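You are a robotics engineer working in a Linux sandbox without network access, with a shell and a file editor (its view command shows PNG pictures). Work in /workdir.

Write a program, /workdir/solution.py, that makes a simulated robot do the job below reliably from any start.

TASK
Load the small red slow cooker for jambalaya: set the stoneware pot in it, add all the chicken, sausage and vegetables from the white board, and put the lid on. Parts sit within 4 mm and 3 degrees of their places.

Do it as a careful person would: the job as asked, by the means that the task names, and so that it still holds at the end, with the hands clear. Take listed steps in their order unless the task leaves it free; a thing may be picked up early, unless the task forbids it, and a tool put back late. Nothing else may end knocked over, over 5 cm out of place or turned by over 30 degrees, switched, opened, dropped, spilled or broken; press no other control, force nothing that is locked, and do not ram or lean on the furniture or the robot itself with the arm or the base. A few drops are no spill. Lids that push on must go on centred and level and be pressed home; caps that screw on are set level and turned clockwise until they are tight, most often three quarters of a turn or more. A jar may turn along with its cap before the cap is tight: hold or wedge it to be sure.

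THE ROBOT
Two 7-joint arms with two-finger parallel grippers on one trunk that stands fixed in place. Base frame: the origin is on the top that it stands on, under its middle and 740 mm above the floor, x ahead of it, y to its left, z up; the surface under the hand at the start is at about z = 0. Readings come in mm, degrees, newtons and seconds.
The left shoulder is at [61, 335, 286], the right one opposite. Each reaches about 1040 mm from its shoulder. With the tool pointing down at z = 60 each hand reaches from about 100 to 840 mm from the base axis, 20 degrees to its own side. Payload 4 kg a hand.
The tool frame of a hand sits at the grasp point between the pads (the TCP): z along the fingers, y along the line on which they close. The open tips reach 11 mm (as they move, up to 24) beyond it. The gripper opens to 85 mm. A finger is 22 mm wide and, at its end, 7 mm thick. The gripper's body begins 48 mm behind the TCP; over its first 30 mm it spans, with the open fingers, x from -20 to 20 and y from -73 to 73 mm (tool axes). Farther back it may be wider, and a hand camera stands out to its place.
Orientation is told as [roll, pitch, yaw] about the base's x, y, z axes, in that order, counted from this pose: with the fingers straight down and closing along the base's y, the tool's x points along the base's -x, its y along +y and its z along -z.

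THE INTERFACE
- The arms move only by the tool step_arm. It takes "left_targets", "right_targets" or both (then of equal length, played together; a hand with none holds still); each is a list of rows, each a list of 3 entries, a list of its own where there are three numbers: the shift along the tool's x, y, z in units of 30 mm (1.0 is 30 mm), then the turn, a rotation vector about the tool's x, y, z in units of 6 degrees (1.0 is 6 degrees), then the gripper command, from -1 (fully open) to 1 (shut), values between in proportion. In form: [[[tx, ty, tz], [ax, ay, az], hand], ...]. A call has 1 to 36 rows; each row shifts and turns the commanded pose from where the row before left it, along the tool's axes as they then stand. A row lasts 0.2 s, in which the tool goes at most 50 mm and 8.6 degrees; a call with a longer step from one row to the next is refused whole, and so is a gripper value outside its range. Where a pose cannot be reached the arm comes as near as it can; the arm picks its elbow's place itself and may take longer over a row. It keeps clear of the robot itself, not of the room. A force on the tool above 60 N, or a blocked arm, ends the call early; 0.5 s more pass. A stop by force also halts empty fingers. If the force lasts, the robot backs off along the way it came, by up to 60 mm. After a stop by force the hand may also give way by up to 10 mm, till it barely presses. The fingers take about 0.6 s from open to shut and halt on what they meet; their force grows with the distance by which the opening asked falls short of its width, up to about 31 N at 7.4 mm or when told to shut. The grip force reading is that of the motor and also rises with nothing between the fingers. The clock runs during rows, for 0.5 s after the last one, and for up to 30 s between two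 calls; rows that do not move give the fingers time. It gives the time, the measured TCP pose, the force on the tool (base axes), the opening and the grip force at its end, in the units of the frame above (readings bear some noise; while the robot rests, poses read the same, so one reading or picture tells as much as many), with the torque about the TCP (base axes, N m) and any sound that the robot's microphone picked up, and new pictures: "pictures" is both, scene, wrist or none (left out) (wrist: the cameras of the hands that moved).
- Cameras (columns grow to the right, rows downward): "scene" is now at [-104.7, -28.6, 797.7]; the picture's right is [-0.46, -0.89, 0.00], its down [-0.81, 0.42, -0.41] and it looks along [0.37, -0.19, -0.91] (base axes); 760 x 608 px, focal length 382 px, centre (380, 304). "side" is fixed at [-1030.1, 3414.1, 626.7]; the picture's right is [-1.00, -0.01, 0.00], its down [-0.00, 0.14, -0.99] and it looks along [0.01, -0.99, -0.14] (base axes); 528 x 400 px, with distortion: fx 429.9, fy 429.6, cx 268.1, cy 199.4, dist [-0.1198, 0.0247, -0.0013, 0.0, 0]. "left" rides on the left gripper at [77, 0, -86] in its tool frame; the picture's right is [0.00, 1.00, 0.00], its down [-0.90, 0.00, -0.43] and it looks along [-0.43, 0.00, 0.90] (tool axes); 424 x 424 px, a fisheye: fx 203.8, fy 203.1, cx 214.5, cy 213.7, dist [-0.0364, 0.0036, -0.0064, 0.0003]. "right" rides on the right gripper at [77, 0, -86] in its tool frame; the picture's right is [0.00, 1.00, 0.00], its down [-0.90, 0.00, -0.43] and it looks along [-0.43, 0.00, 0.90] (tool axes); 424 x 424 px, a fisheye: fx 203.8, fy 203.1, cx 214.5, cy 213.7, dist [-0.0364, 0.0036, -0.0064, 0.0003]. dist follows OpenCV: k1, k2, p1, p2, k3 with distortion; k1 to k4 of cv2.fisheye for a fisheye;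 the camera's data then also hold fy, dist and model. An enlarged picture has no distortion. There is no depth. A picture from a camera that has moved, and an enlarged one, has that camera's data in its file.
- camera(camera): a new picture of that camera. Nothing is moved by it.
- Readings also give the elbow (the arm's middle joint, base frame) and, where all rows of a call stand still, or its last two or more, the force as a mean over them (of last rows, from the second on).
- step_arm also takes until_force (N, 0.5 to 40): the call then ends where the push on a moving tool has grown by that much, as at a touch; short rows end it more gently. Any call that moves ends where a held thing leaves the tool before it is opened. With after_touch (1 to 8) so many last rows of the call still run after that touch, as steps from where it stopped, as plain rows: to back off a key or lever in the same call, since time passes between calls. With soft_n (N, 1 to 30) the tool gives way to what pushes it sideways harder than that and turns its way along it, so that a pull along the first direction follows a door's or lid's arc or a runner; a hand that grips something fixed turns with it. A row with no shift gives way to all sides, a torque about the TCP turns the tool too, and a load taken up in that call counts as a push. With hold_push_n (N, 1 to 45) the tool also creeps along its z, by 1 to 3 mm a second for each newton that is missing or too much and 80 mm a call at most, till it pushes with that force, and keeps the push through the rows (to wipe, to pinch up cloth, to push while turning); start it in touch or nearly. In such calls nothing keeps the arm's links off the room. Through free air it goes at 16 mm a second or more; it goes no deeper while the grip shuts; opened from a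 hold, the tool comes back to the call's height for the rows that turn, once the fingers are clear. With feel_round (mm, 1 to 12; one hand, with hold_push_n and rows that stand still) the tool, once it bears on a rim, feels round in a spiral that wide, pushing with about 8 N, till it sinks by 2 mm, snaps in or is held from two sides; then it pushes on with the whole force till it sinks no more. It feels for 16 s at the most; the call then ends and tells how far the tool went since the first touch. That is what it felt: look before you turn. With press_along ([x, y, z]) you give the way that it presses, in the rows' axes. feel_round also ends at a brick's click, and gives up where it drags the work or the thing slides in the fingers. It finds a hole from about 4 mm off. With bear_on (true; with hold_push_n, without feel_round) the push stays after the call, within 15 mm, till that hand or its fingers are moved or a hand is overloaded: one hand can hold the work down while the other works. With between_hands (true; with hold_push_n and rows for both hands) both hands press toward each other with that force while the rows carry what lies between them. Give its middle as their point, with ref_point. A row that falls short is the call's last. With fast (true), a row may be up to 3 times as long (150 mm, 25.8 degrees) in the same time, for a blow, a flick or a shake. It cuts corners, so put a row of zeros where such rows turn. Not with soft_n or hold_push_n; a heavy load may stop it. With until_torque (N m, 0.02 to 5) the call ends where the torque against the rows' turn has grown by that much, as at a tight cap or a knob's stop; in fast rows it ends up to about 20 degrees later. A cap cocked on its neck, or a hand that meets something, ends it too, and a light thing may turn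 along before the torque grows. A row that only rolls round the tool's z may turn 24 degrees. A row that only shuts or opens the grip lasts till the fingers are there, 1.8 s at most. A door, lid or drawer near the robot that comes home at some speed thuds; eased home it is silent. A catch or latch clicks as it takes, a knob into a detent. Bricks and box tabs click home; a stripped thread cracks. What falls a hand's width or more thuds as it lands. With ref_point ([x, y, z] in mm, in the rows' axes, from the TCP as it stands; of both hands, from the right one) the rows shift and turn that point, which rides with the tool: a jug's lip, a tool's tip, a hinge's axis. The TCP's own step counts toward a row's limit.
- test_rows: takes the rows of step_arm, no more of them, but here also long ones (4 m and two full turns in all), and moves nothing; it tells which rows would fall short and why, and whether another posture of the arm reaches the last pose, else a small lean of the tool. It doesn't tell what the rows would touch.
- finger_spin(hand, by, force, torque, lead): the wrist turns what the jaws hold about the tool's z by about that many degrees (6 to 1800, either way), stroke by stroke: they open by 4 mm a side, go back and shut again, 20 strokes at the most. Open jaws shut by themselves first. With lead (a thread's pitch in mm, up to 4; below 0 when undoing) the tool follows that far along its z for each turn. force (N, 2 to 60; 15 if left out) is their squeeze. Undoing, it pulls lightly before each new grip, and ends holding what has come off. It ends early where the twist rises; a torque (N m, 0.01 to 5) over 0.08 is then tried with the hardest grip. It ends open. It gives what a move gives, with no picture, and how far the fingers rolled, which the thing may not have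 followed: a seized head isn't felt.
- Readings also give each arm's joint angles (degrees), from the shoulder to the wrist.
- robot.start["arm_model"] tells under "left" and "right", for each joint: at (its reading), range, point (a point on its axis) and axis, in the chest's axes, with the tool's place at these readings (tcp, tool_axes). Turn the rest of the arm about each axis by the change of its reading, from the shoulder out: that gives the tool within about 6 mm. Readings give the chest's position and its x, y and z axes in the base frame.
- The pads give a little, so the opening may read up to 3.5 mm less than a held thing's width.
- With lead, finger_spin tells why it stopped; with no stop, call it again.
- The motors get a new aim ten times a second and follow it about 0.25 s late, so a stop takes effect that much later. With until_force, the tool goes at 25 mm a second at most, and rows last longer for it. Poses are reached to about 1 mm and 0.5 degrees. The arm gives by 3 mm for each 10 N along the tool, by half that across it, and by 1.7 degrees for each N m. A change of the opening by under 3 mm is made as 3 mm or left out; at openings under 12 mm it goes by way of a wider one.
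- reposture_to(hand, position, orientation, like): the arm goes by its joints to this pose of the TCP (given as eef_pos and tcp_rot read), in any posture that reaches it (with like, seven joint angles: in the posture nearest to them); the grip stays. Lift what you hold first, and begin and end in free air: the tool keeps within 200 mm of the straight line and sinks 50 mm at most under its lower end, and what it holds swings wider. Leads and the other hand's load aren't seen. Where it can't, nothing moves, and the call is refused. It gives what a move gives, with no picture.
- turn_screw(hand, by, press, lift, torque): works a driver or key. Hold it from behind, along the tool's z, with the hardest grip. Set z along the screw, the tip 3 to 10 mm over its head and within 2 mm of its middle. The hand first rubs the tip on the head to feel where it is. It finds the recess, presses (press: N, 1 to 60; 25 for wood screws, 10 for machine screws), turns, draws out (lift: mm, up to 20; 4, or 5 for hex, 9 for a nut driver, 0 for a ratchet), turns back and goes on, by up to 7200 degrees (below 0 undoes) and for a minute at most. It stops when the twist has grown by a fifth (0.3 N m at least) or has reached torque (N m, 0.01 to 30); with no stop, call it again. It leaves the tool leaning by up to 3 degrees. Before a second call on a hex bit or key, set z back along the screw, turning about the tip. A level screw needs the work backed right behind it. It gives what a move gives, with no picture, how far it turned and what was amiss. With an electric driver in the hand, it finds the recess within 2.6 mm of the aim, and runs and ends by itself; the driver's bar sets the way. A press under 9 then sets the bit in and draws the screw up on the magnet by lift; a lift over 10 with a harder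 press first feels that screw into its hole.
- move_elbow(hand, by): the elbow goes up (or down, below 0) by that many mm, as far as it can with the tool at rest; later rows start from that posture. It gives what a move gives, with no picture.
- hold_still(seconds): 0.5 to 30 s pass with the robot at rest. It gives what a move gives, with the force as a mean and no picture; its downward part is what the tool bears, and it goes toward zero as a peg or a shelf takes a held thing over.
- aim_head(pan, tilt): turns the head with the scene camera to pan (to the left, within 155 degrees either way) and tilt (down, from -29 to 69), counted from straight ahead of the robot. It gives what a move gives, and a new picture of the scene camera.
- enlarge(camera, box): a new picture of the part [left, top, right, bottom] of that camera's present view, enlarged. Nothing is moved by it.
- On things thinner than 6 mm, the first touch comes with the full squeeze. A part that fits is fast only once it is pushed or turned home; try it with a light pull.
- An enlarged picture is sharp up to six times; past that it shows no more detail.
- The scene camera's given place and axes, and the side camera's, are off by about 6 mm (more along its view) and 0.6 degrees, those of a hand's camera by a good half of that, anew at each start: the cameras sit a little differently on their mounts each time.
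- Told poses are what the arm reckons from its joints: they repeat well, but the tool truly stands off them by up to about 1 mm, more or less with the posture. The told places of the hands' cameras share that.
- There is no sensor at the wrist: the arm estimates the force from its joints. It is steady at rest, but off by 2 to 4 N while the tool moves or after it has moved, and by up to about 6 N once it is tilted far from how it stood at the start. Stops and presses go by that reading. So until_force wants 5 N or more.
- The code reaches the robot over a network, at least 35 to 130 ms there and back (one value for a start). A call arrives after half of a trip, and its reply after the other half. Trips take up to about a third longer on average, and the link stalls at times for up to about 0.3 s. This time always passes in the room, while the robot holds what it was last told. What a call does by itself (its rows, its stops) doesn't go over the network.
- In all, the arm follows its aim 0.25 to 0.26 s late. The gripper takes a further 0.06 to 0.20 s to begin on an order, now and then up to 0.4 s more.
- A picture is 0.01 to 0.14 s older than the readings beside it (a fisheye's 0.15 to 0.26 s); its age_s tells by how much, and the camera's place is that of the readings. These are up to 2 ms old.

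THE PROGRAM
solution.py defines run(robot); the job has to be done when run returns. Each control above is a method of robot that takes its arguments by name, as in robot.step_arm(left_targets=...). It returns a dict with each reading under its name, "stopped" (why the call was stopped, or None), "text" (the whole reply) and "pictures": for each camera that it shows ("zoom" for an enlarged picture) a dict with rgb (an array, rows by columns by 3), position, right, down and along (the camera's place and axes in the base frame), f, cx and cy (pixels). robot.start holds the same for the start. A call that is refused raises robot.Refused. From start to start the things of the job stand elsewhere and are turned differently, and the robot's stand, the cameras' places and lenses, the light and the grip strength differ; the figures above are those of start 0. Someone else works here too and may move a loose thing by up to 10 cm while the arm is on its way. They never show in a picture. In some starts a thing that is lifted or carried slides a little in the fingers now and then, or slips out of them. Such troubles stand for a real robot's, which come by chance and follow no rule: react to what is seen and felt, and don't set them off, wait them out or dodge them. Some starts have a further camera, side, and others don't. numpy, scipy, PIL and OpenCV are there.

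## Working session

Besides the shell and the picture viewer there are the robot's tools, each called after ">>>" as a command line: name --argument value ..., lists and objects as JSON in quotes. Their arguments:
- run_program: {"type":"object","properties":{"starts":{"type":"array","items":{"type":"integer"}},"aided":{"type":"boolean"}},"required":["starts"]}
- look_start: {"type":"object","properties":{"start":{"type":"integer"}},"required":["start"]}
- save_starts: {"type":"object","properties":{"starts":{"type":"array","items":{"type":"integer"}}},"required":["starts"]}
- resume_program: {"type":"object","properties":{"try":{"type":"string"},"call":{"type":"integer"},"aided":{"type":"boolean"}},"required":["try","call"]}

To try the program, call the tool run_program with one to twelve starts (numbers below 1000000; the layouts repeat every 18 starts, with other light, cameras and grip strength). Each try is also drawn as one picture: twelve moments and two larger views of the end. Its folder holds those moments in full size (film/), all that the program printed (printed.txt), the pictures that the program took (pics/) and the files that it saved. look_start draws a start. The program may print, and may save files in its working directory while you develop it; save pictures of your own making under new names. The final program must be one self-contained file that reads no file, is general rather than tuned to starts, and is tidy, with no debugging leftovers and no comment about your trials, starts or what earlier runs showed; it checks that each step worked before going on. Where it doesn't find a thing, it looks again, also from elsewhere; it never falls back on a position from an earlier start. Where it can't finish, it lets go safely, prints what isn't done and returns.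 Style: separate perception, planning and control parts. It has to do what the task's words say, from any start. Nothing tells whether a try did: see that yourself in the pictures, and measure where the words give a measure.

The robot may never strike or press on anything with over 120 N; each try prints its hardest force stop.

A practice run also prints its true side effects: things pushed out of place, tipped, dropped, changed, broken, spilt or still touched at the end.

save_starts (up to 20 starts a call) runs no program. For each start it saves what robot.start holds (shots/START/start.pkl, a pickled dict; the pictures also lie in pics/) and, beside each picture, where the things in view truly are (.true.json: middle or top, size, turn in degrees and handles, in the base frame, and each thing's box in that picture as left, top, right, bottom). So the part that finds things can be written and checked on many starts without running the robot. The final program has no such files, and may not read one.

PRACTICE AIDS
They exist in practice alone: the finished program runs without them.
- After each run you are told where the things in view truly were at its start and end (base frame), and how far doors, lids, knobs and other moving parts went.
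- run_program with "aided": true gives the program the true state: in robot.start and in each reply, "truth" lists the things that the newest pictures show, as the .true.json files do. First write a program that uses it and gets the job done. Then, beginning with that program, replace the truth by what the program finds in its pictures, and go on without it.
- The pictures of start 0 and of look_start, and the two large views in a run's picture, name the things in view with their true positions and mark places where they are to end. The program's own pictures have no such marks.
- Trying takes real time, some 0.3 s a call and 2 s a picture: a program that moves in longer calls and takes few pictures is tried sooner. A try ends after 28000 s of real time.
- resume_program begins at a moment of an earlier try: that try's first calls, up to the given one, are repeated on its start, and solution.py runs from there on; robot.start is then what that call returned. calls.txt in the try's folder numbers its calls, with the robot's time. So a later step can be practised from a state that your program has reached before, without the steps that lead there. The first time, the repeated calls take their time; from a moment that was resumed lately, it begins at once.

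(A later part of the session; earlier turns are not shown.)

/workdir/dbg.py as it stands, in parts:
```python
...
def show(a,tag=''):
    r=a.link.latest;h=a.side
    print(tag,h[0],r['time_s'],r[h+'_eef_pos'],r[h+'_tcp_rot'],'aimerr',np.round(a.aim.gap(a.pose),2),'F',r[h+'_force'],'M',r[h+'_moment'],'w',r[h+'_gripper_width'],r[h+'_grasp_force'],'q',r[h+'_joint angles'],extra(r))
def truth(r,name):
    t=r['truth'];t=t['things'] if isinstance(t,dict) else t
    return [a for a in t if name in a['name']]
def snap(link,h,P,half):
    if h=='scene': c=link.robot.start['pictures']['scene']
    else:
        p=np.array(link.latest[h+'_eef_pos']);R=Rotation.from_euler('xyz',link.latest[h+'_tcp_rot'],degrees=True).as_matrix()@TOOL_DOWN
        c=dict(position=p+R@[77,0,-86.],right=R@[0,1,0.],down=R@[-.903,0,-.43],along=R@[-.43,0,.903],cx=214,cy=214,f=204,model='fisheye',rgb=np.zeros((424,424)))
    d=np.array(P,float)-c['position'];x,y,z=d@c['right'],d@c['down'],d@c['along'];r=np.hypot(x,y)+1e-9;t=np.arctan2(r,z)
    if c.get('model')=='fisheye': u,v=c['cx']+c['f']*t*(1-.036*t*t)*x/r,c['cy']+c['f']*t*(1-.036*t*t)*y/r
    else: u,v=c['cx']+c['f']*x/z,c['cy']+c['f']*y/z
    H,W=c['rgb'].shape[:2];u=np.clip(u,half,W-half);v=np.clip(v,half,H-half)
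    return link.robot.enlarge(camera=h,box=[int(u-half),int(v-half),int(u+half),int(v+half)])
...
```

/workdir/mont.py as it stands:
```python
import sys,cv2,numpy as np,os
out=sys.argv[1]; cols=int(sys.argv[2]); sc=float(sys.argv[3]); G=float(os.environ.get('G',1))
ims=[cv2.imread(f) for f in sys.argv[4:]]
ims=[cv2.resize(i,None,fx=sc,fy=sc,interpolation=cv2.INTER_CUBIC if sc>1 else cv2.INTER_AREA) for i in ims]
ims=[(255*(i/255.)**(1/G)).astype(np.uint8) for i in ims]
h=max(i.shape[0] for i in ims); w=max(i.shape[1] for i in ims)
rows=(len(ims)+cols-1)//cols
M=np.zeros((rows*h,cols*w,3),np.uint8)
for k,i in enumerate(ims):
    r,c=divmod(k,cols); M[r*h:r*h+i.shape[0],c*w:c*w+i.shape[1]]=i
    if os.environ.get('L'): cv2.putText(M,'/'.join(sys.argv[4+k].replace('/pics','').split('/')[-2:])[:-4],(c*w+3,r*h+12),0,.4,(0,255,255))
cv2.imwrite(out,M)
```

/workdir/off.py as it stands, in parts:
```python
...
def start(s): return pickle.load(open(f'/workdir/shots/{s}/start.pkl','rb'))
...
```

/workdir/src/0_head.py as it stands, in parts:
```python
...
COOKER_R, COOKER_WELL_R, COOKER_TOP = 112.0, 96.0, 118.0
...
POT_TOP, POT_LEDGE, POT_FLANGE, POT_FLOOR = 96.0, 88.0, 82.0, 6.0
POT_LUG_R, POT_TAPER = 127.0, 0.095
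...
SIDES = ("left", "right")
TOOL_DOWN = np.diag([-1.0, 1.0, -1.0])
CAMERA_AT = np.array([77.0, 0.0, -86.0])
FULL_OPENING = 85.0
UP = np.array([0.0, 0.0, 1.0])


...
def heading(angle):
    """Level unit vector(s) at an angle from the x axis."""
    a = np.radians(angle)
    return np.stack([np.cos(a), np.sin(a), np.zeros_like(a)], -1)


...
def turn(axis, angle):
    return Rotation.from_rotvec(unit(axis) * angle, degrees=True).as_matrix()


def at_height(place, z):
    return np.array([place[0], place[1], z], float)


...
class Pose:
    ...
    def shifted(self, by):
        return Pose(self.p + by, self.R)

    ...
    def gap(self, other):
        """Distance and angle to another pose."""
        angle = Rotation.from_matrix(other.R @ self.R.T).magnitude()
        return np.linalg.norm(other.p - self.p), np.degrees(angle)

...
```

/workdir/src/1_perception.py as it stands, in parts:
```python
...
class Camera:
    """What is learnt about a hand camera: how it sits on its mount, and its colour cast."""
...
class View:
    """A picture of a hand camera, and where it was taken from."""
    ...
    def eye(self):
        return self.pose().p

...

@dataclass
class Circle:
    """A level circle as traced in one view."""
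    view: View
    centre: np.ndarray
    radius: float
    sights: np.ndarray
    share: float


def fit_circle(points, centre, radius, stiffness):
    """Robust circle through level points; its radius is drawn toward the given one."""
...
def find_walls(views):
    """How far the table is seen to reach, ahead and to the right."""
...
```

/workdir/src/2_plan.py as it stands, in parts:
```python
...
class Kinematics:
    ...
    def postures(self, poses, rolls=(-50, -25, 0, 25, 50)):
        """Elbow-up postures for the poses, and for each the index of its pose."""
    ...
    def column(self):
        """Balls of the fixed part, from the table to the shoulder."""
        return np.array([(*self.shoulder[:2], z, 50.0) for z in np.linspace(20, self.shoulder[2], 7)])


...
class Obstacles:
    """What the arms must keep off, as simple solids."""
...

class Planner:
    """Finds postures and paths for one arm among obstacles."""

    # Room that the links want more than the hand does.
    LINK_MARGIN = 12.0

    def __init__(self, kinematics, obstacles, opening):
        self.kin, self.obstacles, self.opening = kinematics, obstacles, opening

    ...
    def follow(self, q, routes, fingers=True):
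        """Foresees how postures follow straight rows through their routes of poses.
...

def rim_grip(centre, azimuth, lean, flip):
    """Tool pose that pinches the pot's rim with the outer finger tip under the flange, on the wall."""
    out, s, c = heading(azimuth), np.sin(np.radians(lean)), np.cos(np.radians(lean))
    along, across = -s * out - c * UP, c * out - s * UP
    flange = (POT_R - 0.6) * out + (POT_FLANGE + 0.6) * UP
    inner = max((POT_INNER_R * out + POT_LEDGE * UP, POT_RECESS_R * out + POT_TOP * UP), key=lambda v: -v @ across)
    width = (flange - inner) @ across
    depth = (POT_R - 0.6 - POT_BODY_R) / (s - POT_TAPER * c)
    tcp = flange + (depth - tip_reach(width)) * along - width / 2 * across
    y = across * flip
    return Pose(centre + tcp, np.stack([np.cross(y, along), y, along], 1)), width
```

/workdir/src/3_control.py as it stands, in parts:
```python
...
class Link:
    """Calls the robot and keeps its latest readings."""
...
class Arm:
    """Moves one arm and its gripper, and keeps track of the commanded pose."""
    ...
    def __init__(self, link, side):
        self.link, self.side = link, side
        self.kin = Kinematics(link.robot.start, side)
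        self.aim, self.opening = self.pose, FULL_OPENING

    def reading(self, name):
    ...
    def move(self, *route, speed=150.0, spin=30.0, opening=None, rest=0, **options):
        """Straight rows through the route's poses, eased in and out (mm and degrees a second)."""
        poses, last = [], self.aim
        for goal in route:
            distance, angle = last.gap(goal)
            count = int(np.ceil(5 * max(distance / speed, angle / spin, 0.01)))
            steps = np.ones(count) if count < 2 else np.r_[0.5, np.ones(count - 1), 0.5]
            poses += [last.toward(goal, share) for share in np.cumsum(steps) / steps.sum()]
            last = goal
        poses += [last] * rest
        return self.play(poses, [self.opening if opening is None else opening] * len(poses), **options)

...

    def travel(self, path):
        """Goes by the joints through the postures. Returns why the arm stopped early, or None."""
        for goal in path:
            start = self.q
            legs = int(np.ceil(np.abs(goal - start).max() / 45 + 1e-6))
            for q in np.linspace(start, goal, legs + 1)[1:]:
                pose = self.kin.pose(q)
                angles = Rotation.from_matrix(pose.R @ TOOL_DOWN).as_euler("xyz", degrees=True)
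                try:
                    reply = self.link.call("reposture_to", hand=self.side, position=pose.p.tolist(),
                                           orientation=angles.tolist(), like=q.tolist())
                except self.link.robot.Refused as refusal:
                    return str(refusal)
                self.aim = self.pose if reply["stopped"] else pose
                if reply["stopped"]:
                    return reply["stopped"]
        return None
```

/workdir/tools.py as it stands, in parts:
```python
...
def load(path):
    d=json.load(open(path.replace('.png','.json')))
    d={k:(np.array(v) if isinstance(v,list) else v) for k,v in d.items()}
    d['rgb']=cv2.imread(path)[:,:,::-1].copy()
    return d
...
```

```bash
cd /workdir && python - <<'E'
s=open('src/2_plan.py').read()
a=s.index('def rim_grip')
s=s[:a].rstrip('\n')+'''

    def choose(self, now, routes, costs, wanted=15.0, fingers=True, safe=SAFE_HEIGHT):
        """The best of some routes of poses, with the way to its first pose; None if all are blocked."""
        here = self.kin.pose(now)
        leads = [[here.shifted(UP * max(safe - here.p[2], 0)), first.shifted(UP * max(safe - first.p[2], 0))]
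                 for first, *_ in routes]
        q, index = self.kin.postures([lead[1] for lead in leads])
        raised, _ = self.follow(now[None], [leads[0][:1]])
        straight, lead_room = self.follow(np.repeat(raised, len(routes), 0), [lead[1:] for lead in leads])
        direct = np.flatnonzero(lead_room >= min(wanted, self.room(raised)[0] - 1))
        q, index = np.vstack([straight[direct], q]), np.r_[direct, index]
        free = self.room(q) > 3
        q, index, by_rows = q[free], index[free], (np.arange(len(q)) < len(direct))[free]
        if not len(q):
            return None
        _, room = self.follow(q, [routes[i] for i in index], fingers)
        effort = np.abs(q - now).max(1) * np.where(by_rows, 0.02, 0.05) + 3 * ~by_rows + 0.02 * np.abs(q[:, 2])
        score = np.minimum(room, wanted) - effort - np.asarray(costs)[index]
        for j in [j for j in np.argsort(-score) if room[j] > 1][:5]:
            path = [] if by_rows[j] else self.path(raised[0], q[j])
            if path is not None:
                return Plan(index[j], leads[index[j]], path, routes[index[j]], score[j])
        return None


def pointing_down(yaw):
    return turn(UP, yaw) @ TOOL_DOWN


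def camera_pose(eye, R):
    """Tool pose with these axes that puts the hand camera at the eye."""
    return Pose(eye - R @ CAMERA_AT, R)


'''+s[a:]
s=s.replace('''class Planner:''','''@dataclass
class Plan:
    """A chosen route. The hand rises to lead[0], then crosses to lead[1], by the path's postures if there are any."""
    index: int
    lead: list
    path: list
    route: list
    score: float


class Planner:''')
open('src/2_plan.py','w').write(s)
s=open('src/0_head.py').read()
s=s.replace("FULL_OPENING = 85.0\n","FULL_OPENING = 85.0\nSAFE_HEIGHT = 195.0\n")
open('src/0_head.py','w').write(s)
s=open('src/3_control.py').read()
s=s.replace('''        self.aim, self.opening = self.pose, FULL_OPENING
''','''        self.camera = Camera()
        self.aim, self.opening = self.pose, FULL_OPENING
''')
s=s.replace('''    def travel(self''','''    def look(self):
        """A picture of the hand camera, taken at rest."""
        self.link.call("hold_still", seconds=0.5)
        return View(self.link.call("camera", camera=self.side)["pictures"][self.side], self.camera)

    def sync(self):
        """Takes the measured pose for the commanded one; for a hand that bears no load."""
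        pose = self.pose
        self.aim = Pose(pose.p, self.aim.R if self.aim.gap(pose)[1] < 1 else pose.R)

    def approach(self, plan, speed=200.0, spin=38.0):
        """Brings the hand to the first pose of a plan. Returns why the arm stopped early, or None."""
        raised, above = plan.lead
        route = [self.aim.shifted(raised.p - self.kin.pose(self.q).p), above, plan.route[0]]
        if plan.path:
            trouble = self.move(route[0], speed=speed) or self.travel(plan.path)
            if trouble:
                return trouble
            route = route[1:]
        return self.move(*route, speed=speed, spin=spin)

    def travel(self''')
s=s.replace('''            distance, angle = last.gap(goal)
''','''            distance, angle = last.gap(goal)
            if distance < 0.2 and angle < 0.1 and opening is None:
                continue
''')
open('src/3_control.py','w').write(s)
E
cat > src/4_task.py <<'E'


# ---------------------------------------------------------------------------
# The job
# ---------------------------------------------------------------------------

@dataclass
class Vessel:
    """A round thing: the middle of its foot, and the direction of its handles."""
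    centre: np.ndarray
    yaw: float = None


class Job:
    def __init__(self, robot):
        self.link = Link(robot)
        self.arms = {side: Arm(self.link, side) for side in SIDES}
        self.parked = set()
        self.views = [View(robot.start["pictures"][side], arm.camera) for side, arm in self.arms.items()]
        self.walls = find_walls(self.views)
        self.leaflets, self.cooker, self.pot, self.lid = [], None, None, None

    def other(self, arm):
        return self.arms[SIDES[1 - SIDES.index(arm.side)]]

    def planner(self, arm, opening=None):
        other = self.other(arm)
        balls = [other.kin.column()] + [part[0] for part in other.kin.balls(other.q[None], other.opening)]
        tubes = []
        if self.cooker:
            tubes += [(self.cooker.centre, 0, COOKER_R + 3, COOKER_TOP)]
        if self.pot:
            tubes += [(self.pot.centre, 0, POT_LUG_R, POT_TOP)]
        return Planner(arm.kin, Obstacles(*self.walls, self.leaflets, tubes, balls), arm.opening if opening is None else opening)

    def go(self, arm, poses, costs=None, safe=SAFE_HEIGHT):
        """Brings the hand to the best of some poses. Returns its index, or None."""
        costs = np.zeros(len(poses)) if costs is None else costs
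        plan = self.planner(arm).choose(arm.q, [[pose] for pose in poses], costs, wanted=30.0, safe=safe)
        if plan is None:
            return None
        self.parked.discard(arm.side)
        arm.sync()
        trouble = arm.approach(plan)
        print('go',arm.side,len(plan.path),round(plan.score,1),trouble);show(arm)
        return None if trouble else plan.index

    def park(self, arm):
        if arm.side in self.parked:
            return
        outward = np.sign(arm.kin.shoulder[1])
        azimuths = outward * np.arange(0, 91, 10.0)
        poses = [Pose(at_height(arm.kin.shoulder + 290 * heading(a), 330), pointing_down(a + 180)) for a in azimuths]
        if self.go(arm, poses, -0.2 * np.abs(azimuths), safe=330) is not None:
            self.parked.add(arm.side)

    def look_from(self, arm, eye, yaws=range(0, 360, 30), safe=SAFE_HEIGHT):
        self.park(self.other(arm))
        if self.go(arm, [camera_pose(eye, pointing_down(yaw)) for yaw in yaws], safe=safe) is None:
            return None
        return arm.look()

    def survey(self):
        ys = np.arange(self.walls[1] + 180, 480, 230.0)
        for side, part in (("left", ys[ys > -60][::-1]), ("right", ys[ys <= -60][::-1])):
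            for n, y in enumerate(part):
                for x in (170.0, 420.0)[::1 if n % 2 else -1]:
                    view = self.look_from(self.arms[side], np.array([x, y, 470.0]), safe=330)
                    if view:
                        self.views.append(view)
                        self.walls = find_walls(self.views)
E
cat > exp.py <<'E'
import json,time
def run(robot):
    t0=time.time();job=Job(robot);L,R=job.arms['left'],job.arms['right'];print(job.walls)
    T={};tags=[]
    call=job.link.call
    def c2(n,**k):
        r=call(n,**k)
        if n=='camera':
            tags.append(TAG[0])
            for t in truth(r,''):
                if 'size' in t:
                    key=[k for k in T if k[0]==t['name'] and np.linalg.norm(np.array(k[1])-t['centre'])<8]
                    T[key[0] if key else (t['name'],tuple(t['centre']))]=t
        return r
    TAG=['survey'];job.link.call=c2
    job.survey();print('survey',time.time()-t0,job.walls)
    g=lambda n:[t for t in T.values() if n in t['name']]
    k=g('slow cooker')[-1];p=g('stoneware')[-1];l=g('small glass')[-1]
    for t in g('leaflet'):
        c=np.array(t['centre']);a=heading(t['yaw']+180);n=np.array([a[1],-a[0],0]);job.leaflets.append(((c-96*n-210*a)[:2],(c-96*n+210*a)[:2]))
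    kc=at_height(k['centre'],0)+8*heading(k['yaw']-90);job.cooker=Vessel(kc);job.pot=Vessel(at_height(p['centre'],0))
    TAG[0]='pot';job.look_from(R,at_height(p['centre'],340))
    TAG[0]='handle'
    for s in (1,-1): job.look_from(R,at_height(kc+s*110*heading(k['yaw']),400))
    TAG[0]='cooker'
    for y in (range(60,121,15),range(240,301,15)): job.look_from(R,at_height(kc,340),y)
    TAG[0]='lid';job.look_from(R,at_height(l['centre'],260))
    TAG[0]='food'
    F=[t for t in T.values() if t['name'].split()[-1] in('piece','chunk','wedge')]
    for t in sorted(F,key=lambda t:t['centre'][1]):
        job.look_from(R if t['centre'][1]<-40 else L,at_height(t['centre'],235))
    json.dump(dict(tags=tags,things=list(T.values())),open('meta.json','w'))
    print('done',time.time()-t0,len(F),job.link.latest['time_s'])
E
cat > mk.sh <<'E'
#!/bin/sh
# mk.sh [extra files]: builds solution.py from the sources
cd /workdir && cat src/0_head.py src/1_perception.py src/2_plan.py src/3_control.py src/4_task.py "$@" > solution.py && python -c "import solution"
E
chmod +x mk.sh; ./mk.sh dbg.py exp.py
```

```text
(no output)
```

>>> run_program --starts '[18,34]' --aided true

```text
start 18: the program ran to its end; ended at 133 s after 89 calls; force stops 0; side effects: none; picture: runs/011_start18/film.png
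truly, at the start (base frame, mm): small red slow cooker middle [306.0, -190.0, 59.0], turned -90.0 degrees; black stoneware pot middle [286.0, -476.0, 48.0], turned -84.0 degrees; chicken piece middle [333.0, 53.0, 20.0], turned -176.0 degrees; chicken piece middle [307.0, 1.0, 20.0], turned -146.0 degrees; tomato chunk middle [336.0, 107.0, 18.0], turned 9.0 degrees; tomato chunk middle [240.0, 5.0, 18.0], turned 173.0 degrees; celery piece middle [84.0, 42.0, 9.0], turned 159.0 degrees; celery piece middle [49.0, 135.0, 9.0], turned 154.0 degrees; bell pepper piece middle [221.0, 131.0, 17.0], turned 9.0 degrees; onion wedge middle [420.0, 147.0, 10.0], turned 121.0 degrees; sausage piece middle [151.0, 111.0, 17.0], turned 82.0 degrees; sausage piece middle [391.0, 206.0, 12.0], turned -101.0 degrees; sausage piece middle [244.0, 178.0, 20.0], turned -102.0 degrees; small glass lid middle [504.0, -46.0, 26.0], turned -95.0 degrees; shrimp platter leaflet middle [592.0, 285.0, 133.0], turned -90.0 degrees; cooked shrimp middle [399.0, 309.0, 16.0], turned -5.0 degrees
truly, at the end (base frame, mm): small red slow cooker middle [306.0, -190.0, 59.0], turned -90.0 degrees; black stoneware pot middle [286.0, -476.0, 48.0], turned -84.0 degrees; chicken piece middle [333.0, 53.0, 20.0], turned -176.0 degrees; chicken piece middle [307.0, 1.0, 20.0], turned -146.0 degrees; tomato chunk middle [336.0, 107.0, 18.0], turned 9.0 degrees; tomato chunk middle [240.0, 5.0, 18.0], turned 173.0 degrees; celery piece middle [84.0, 42.0, 9.0], turned 159.0 degrees; celery piece middle [49.0, 135.0, 9.0], turned 154.0 degrees; bell pepper piece middle [221.0, 131.0, 17.0], turned 9.0 degrees; onion wedge middle [420.0, 147.0, 10.0], turned 121.0 degrees; sausage piece middle [151.0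, 111.0, 17.0], turned 82.0 degrees; sausage piece middle [391.0, 206.0, 12.0], turned -101.0 degrees; sausage piece middle [244.0, 178.0, 20.0], turned -102.0 degrees; small glass lid middle [504.0, -46.0, 26.0], turned -95.0 degrees; cooked shrimp middle [399.0, 309.0, 16.0], turned -5.0 degrees; cooked shrimp middle [309.0, 309.0, 16.0], turned -10.0 degrees
truly, parts that move: small cooker dial turns from 0 (shut) to 180 (open) degrees: 0 at the start, 0 to 0 on the way, 0 at the end
.7 None
 r 75.7 [466.1, -112.7, 174.0] [0.1, -0.1, -120.0] aimerr [0.6 0.1] F [-1.0, -1.4, 0.6] M [0.3, -0.2, -0.04] w 85.3 0.2 q [11.3, 30.8, -25.4, 94.6, 15.1, 58.1, 18.4] 
go right 0 37.0 None
 r 81.4 [281.8, -516.8, 330.0] [-0.3, -0.1, 140.1] aimerr [0.6 0.3] F [-0.5, 1.0, -0.8] M [-0.05, -0.16, -0.1] w 85.3 0.1 q [-30.0, -2.6, 10.1, 104.8, 0.2, 77.9, 0.1] 
go left 0 25.1 None
 l 87.8 [307.4, 78.8, 149.3] [0.2, 0.0, 90.2] aimerr [0.9 0.3] F [-1.7, 0.3, -1.4] M [-0.05, -0.15, -0.06] w 85.3 0.0 q [-95.3, -28.8, -120.8, 116.0, -31.3, 52.9, 81.0] 
go left 0 27.4 None
 l 91.5 [239.7, 81.5, 148.5] [0.2, 0.0, 90.2] aimerr [0.8 0.3] F [-0.4, 0.0, 0.0] M [-0.02, -0.01, -0.09] w 85.3 0.0 q [-82.3, -23.3, -118.4, 123.8, -28.0, 48.3, 71.1] 
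go left 0 27.0 None
 l 96.2 [150.3, 80.9, 148.9] [0.1, 0.2, 30.0] aimerr [0.6 0.2] F [0.7, -0.3, -1.0] M [0.08, 0.1, 0.05] w 85.3 0.0 q [-70.7, -13.8, -128.0, 130.5, -16.6, 42.2, 104.3] 
go left 0 27.2 None
 l 101.0 [333.2, 130.5, 149.3] [0.1, 0.0, 90.1] aimerr [0.6 0.1] F [-0.3, 0.5, -0.5] M [-0.14, 0.01, -0.17] w 85.3 0.0 q [-101.9, -28.2, -117.8, 118.4, -31.9, 52.3, 91.8] 
go left 0 27.6 None
 l 104.6 [335.7, 183.8, 148.3] [0.1, 0.0, 90.1] aimerr [0.8 0.1] F [-0.1, -0.7, 0.5] M [0.2, 0.01, -0.19] w 85.3 0.1 q [-107.1, -25.5, -115.4, 122.8, -30.5, 50.0, 100.0] 
go left 0 27.0 None
 l 109.3 [217.9, 149.5, 148.8] [0.0, -0.2, 30.1] aimerr [0.3 0.2] F [-0.5, -0.4, -0.8] M [0.04, 0.0, -0.17] w 85.3 0.1 q [-85.0, -11.1, -122.0, 134.3, -14.2, 40.7, 123.3] 
go left 0 27.4 None
 l 112.9 [288.1, 168.9, 149.1] [0.1, 0.0, 30.0] aimerr [0.7 0.1] F [-0.8, 0.9, -1.5] M [-0.16, -0.08, -0.08] w 85.3 0.1 q [-103.4, -17.0, -124.4, 128.2, -20.2, 43.9, 142.7] 
go left 0 26.5 None
 l 117.7 [115.1, 96.5, 148.0] [0.0, 0.1, -29.8] aimerr [1.2 0.2] F [0.4, -0.8, 0.5] M [0.21, -0.15, -0.01] w 85.3 0.0 q [-73.1, -8.3, -140.3, 134.6, -8.5, 39.4, 149.0] 
go left 0 26.8 None
 l 124.1 [419.4, 224.6, 148.3] [0.0, 0.1, 90.0] aimerr [1.1 0.1] F [-0.2, -0.4, 0.1] M [0.03, 0.04, -0.11] w 85.3 0.0 q [-123.4, -33.6, -116.8, 112.4, -36.3, 56.9, 114.2] 
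go left 0 27.3 None
 l 128.0 [282.4, 245.1, 148.9] [0.1, 0.1, 60.0] aimerr [0.4 0.1] F [-0.7, 0.8, -1.1] M [-0.09, -0.15, -0.08] w 85.3 0.1 q [-105.3, -14.0, -111.6, 134.3, -19.6, 42.3, 127.9] 
go left 0 27.4 None
 l 132.0 [391.1, 283.5, 148.3] [0.3, -0.1, 90.0] aimerr [0.9 0.3] F [0.9, 1.0, -1.5] M [-0.16, 0.02, -0.18] w 85.3 0.1 q [-127.3, -30.1, -113.2, 118.9, -34.6, 53.9, 123.2] 
done 127.64807415008545 11 133.0

start 34: the program ran to its end; ended at 119 s after 80 calls; force stops 0; side effects: none; picture: runs/011_start34/film.png
truly, at the start (base frame, mm): small red slow cooker middle [228.0, -102.0, 59.0], turned 97.0 degrees; black stoneware pot middle [343.0, -413.0, 48.0], turned 168.0 degrees; chicken piece middle [254.0, 338.0, 16.0], turned -53.0 degrees; chicken piece middle [121.0, 135.0, 12.0], turned 172.0 degrees; tomato chunk middle [421.0, 216.0, 15.0], turned -27.0 degrees; tomato chunk middle [482.0, 311.0, 10.0], turned -156.0 degrees; celery piece middle [223.0, 284.0, 17.0], turned 175.0 degrees; celery piece middle [234.0, 78.0, 17.0], turned -2.0 degrees; bell pepper piece middle [447.0, -210.0, 9.0], turned -12.0 degrees; onion wedge middle [474.0, 237.0, 10.0], turned -77.0 degrees; sausage piece middle [89.0, 217.0, 12.0], turned 66.0 degrees; sausage piece middle [283.0, 96.0, 20.0], turned -81.0 degrees; sausage piece middle [307.0, 330.0, 16.0], turned 56.0 degrees; small glass lid middle [542.0, 59.0, 26.0], turned -82.0 degrees; small cooker dial middle [356.0, -87.0, 49.0], turned to 0.0 degrees (shut 0.0, open 180.0); white cutting board middle [313.0, 193.0, 4.0], turned -93.0 degrees
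truly, at the end (base frame, mm): small red slow cooker middle [228.0, -102.0, 59.0], turned 97.0 degrees; black stoneware pot middle [343.0, -413.0, 48.0], turned 168.0 degrees; chicken piece middle [254.0, 338.0, 16.0], turned -53.0 degrees; chicken piece middle [121.0, 135.0, 12.0], turned 172.0 degrees; tomato chunk middle [421.0, 216.0, 15.0], turned -27.0 degrees; tomato chunk middle [482.0, 311.0, 10.0], turned -156.0 degrees; celery piece middle [223.0, 284.0, 17.0], turned 175.0 degrees; bell pepper piece middle [447.0, -210.0, 9.0], turned -12.0 degrees; onion wedge middle [474.0, 237.0, 10.0], turned -77.0 degrees; sausage piece middle [89.0, 217.0, 12.0], turned 66.0 degrees; sausage piece middle [283.0, 96.0, 20.0], turned -81.0 degrees; sausage piece middle [307.0, 330.0, 16.0], turned 56.0 degrees; small glass lid middle [542.0, 59.0, 26.0], turned -82.0 degrees; white cutting board middle [313.0, 193.0, 4.0], turned -93.0 degrees; cooked shrimp middle [268.0, 409.0, 16.0], turned 5.0 degrees; cooked shrimp middle [359.0, 409.0, 16.0], turned -10.0 degrees
truly, parts that move: small cooker dial turns from 0 (shut) to 180 (open) degrees: 0 at the start, 0 to 0 on the way, 0 at the end
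0.3, 11.5, -52.1, 109.1, 10.2, 64.4, -136.4] 
go right 0 26.1 None
 r 63.8 [196.5, -167.5, 254.3] [0.2, 0.2, -120.0] aimerr [1.  0.3] F [-0.4, -0.7, 0.2] M [0.25, -0.03, 0.11] w 85.2 0.1 q [3.8, -12.0, -36.6, 124.7, -7.7, 64.9, 23.5] 
go right 0 28.4 None
 r 67.9 [475.6, 20.4, 174.2] [-0.1, -0.2, -149.9] aimerr [0.4 0.2] F [0.4, -0.8, 0.0] M [0.3, 0.02, 0.03] w 85.2 0.0 q [24.7, 41.4, -28.3, 76.2, 19.7, 67.4, -24.5] 
go right 0 28.9 None
 r 72.4 [380.1, -171.8, 148.6] [-0.1, 0.0, 149.9] aimerr [0.5 0.1] F [0.5, 0.7, -0.9] M [0.03, 0.21, 0.12] w 85.2 0.1 q [13.8, 20.1, -15.7, 116.3, 7.6, 44.5, -64.2] 
go right 0 32.6 None
 r 77.0 [332.5, -428.9, 329.9] [-0.1, -0.2, 159.9] aimerr [0.3 0.2] F [0.5, 1.7, 0.7] M [-0.15, 0.22, -0.06] w 85.2 0.0 q [-12.7, -2.4, 7.3, 104.6, 0.2, 77.9, -0.1] 
go left 1 24.1 None
 l 83.0 [167.5, 117.0, 148.7] [0.0, -0.2, 150.0] aimerr [0.6 0.2] F [-0.6, 0.4, -0.3] M [0.0, -0.14, 0.28] w 85.2 0.1 q [64.6, 5.9, 2.0, 135.5, -0.4, 38.7, -32.3] 
go left 0 29.6 None
 l 86.6 [216.5, 134.3, 148.2] [0.0, -0.2, 150.0] aimerr [0.8 0.2] F [0.0, -0.6, -0.1] M [0.1, 0.02, 0.1] w 85.2 0.0 q [57.0, 7.4, 6.7, 134.0, -1.5, 38.9, -19.2] 
go left 0 27.3 None
 l 92.2 [81.9, 67.8, 148.6] [0.2, 0.2, -120.1] aimerr [0.9 0.3] F [0.5, -0.3, 0.4] M [-0.01, 0.07, 0.13] w 85.2 0.1 q [75.5, 9.3, -11.0, 131.6, 3.2, 39.3, -148.7] 
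go left 0 29.0 None
 l 97.2 [421.2, 139.8, 149.3] [-0.2, 0.0, -89.9] aimerr [0.9 0.2] F [0.9, -0.6, 1.8] M [0.08, 0.13, 0.08] w 85.2 0.0 q [38.8, 24.8, 15.4, 107.7, -8.6, 48.8, -109.2] 
go left 0 29.4 None
 l 100.9 [473.8, 160.2, 148.1] [-0.1, 0.0, -89.9] aimerr [0.9 0.1] F [-0.6, 0.2, 0.3] M [-0.01, -0.08, 0.11] w 85.2 0.1 q [33.2, 29.1, 16.0, 100.4, -9.8, 51.9, -103.1] 
go left 0 28.7 None
 l 105.3 [261.6, 217.0, 148.8] [0.1, -0.1, -60.1] aimerr [0.4 0.2] F [0.4, -1.1, 0.2] M [0.09, 0.11, 0.18] w 85.2 0.1 q [46.6, 4.6, 18.9, 137.4, -2.3, 38.2, -145.9] 
go left 0 28.6 None
 l 109.8 [520.6, 244.6, 149.1] [0.1, -0.1, -60.1] aimerr [0.3 0.2] F [-0.5, -1.7, -1.0] M [0.21, 0.15, 0.07] w 85.2 0.1 q [26.8, 32.1, 24.8, 96.5, -15.8, 54.8, -116.0] 
go left 0 29.0 None
 l 114.3 [307.7, 253.0, 148.6] [0.0, 0.0, -89.9] aimerr [0.8 0.1] F [-0.3, -0.4, -0.5] M [0.02, 0.17, 0.15] w 85.2 0.0 q [34.4, 8.2, 19.6, 133.1, -4.3, 39.2, -101.8] 
go left 0 28.9 None
 l 118.2 [292.3, 271.0, 148.5] [0.0, 0.2, -59.9] aimerr [0.6 0.2] F [0.4, -1.1, 0.2] M [0.31, 0.06, 0.11] w 85.2 0.0 q [32.7, 5.9, 20.3, 136.0, -3.0, 38.7, -130.2] 
done 113.15162467956543 11 119.3
```

```bash
cd /workdir && cat >> dbg.py <<'E'
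import builtins
def print(*a,**k):
    with open('log.txt','a') as f: builtins.print(*a,file=f,**k)
E
./mk.sh dbg.py exp.py; ls runs/011_start18 runs/011_start18/pics | head -20; python - <<'E'
import json,glob,os
m=json.load(open('runs/011_start18/meta.json'));print(m['tags'])
E
G=1.2 python mont.py v/a.png 6 0.75 runs/011_start18/pics/*.png
```

```text
runs/011_start18:
calls.txt
film
film.png
meta.json
pics
printed.txt
solution.py

runs/011_start18/pics:
000_left.json
000_left.png
000_right.json
000_right.png
000_scene.json
000_scene.png
000_side.json
000_side.png
010_left.json
010_left.png
['survey', 'survey', 'survey', 'survey', 'survey', 'survey', 'survey', 'survey', 'survey', 'survey', 'pot', 'handle', 'handle', 'cooker', 'cooker', 'lid', 'food', 'food', 'food', 'food', 'food', 'food', 'food', 'food', 'food', 'food', 'food']
```

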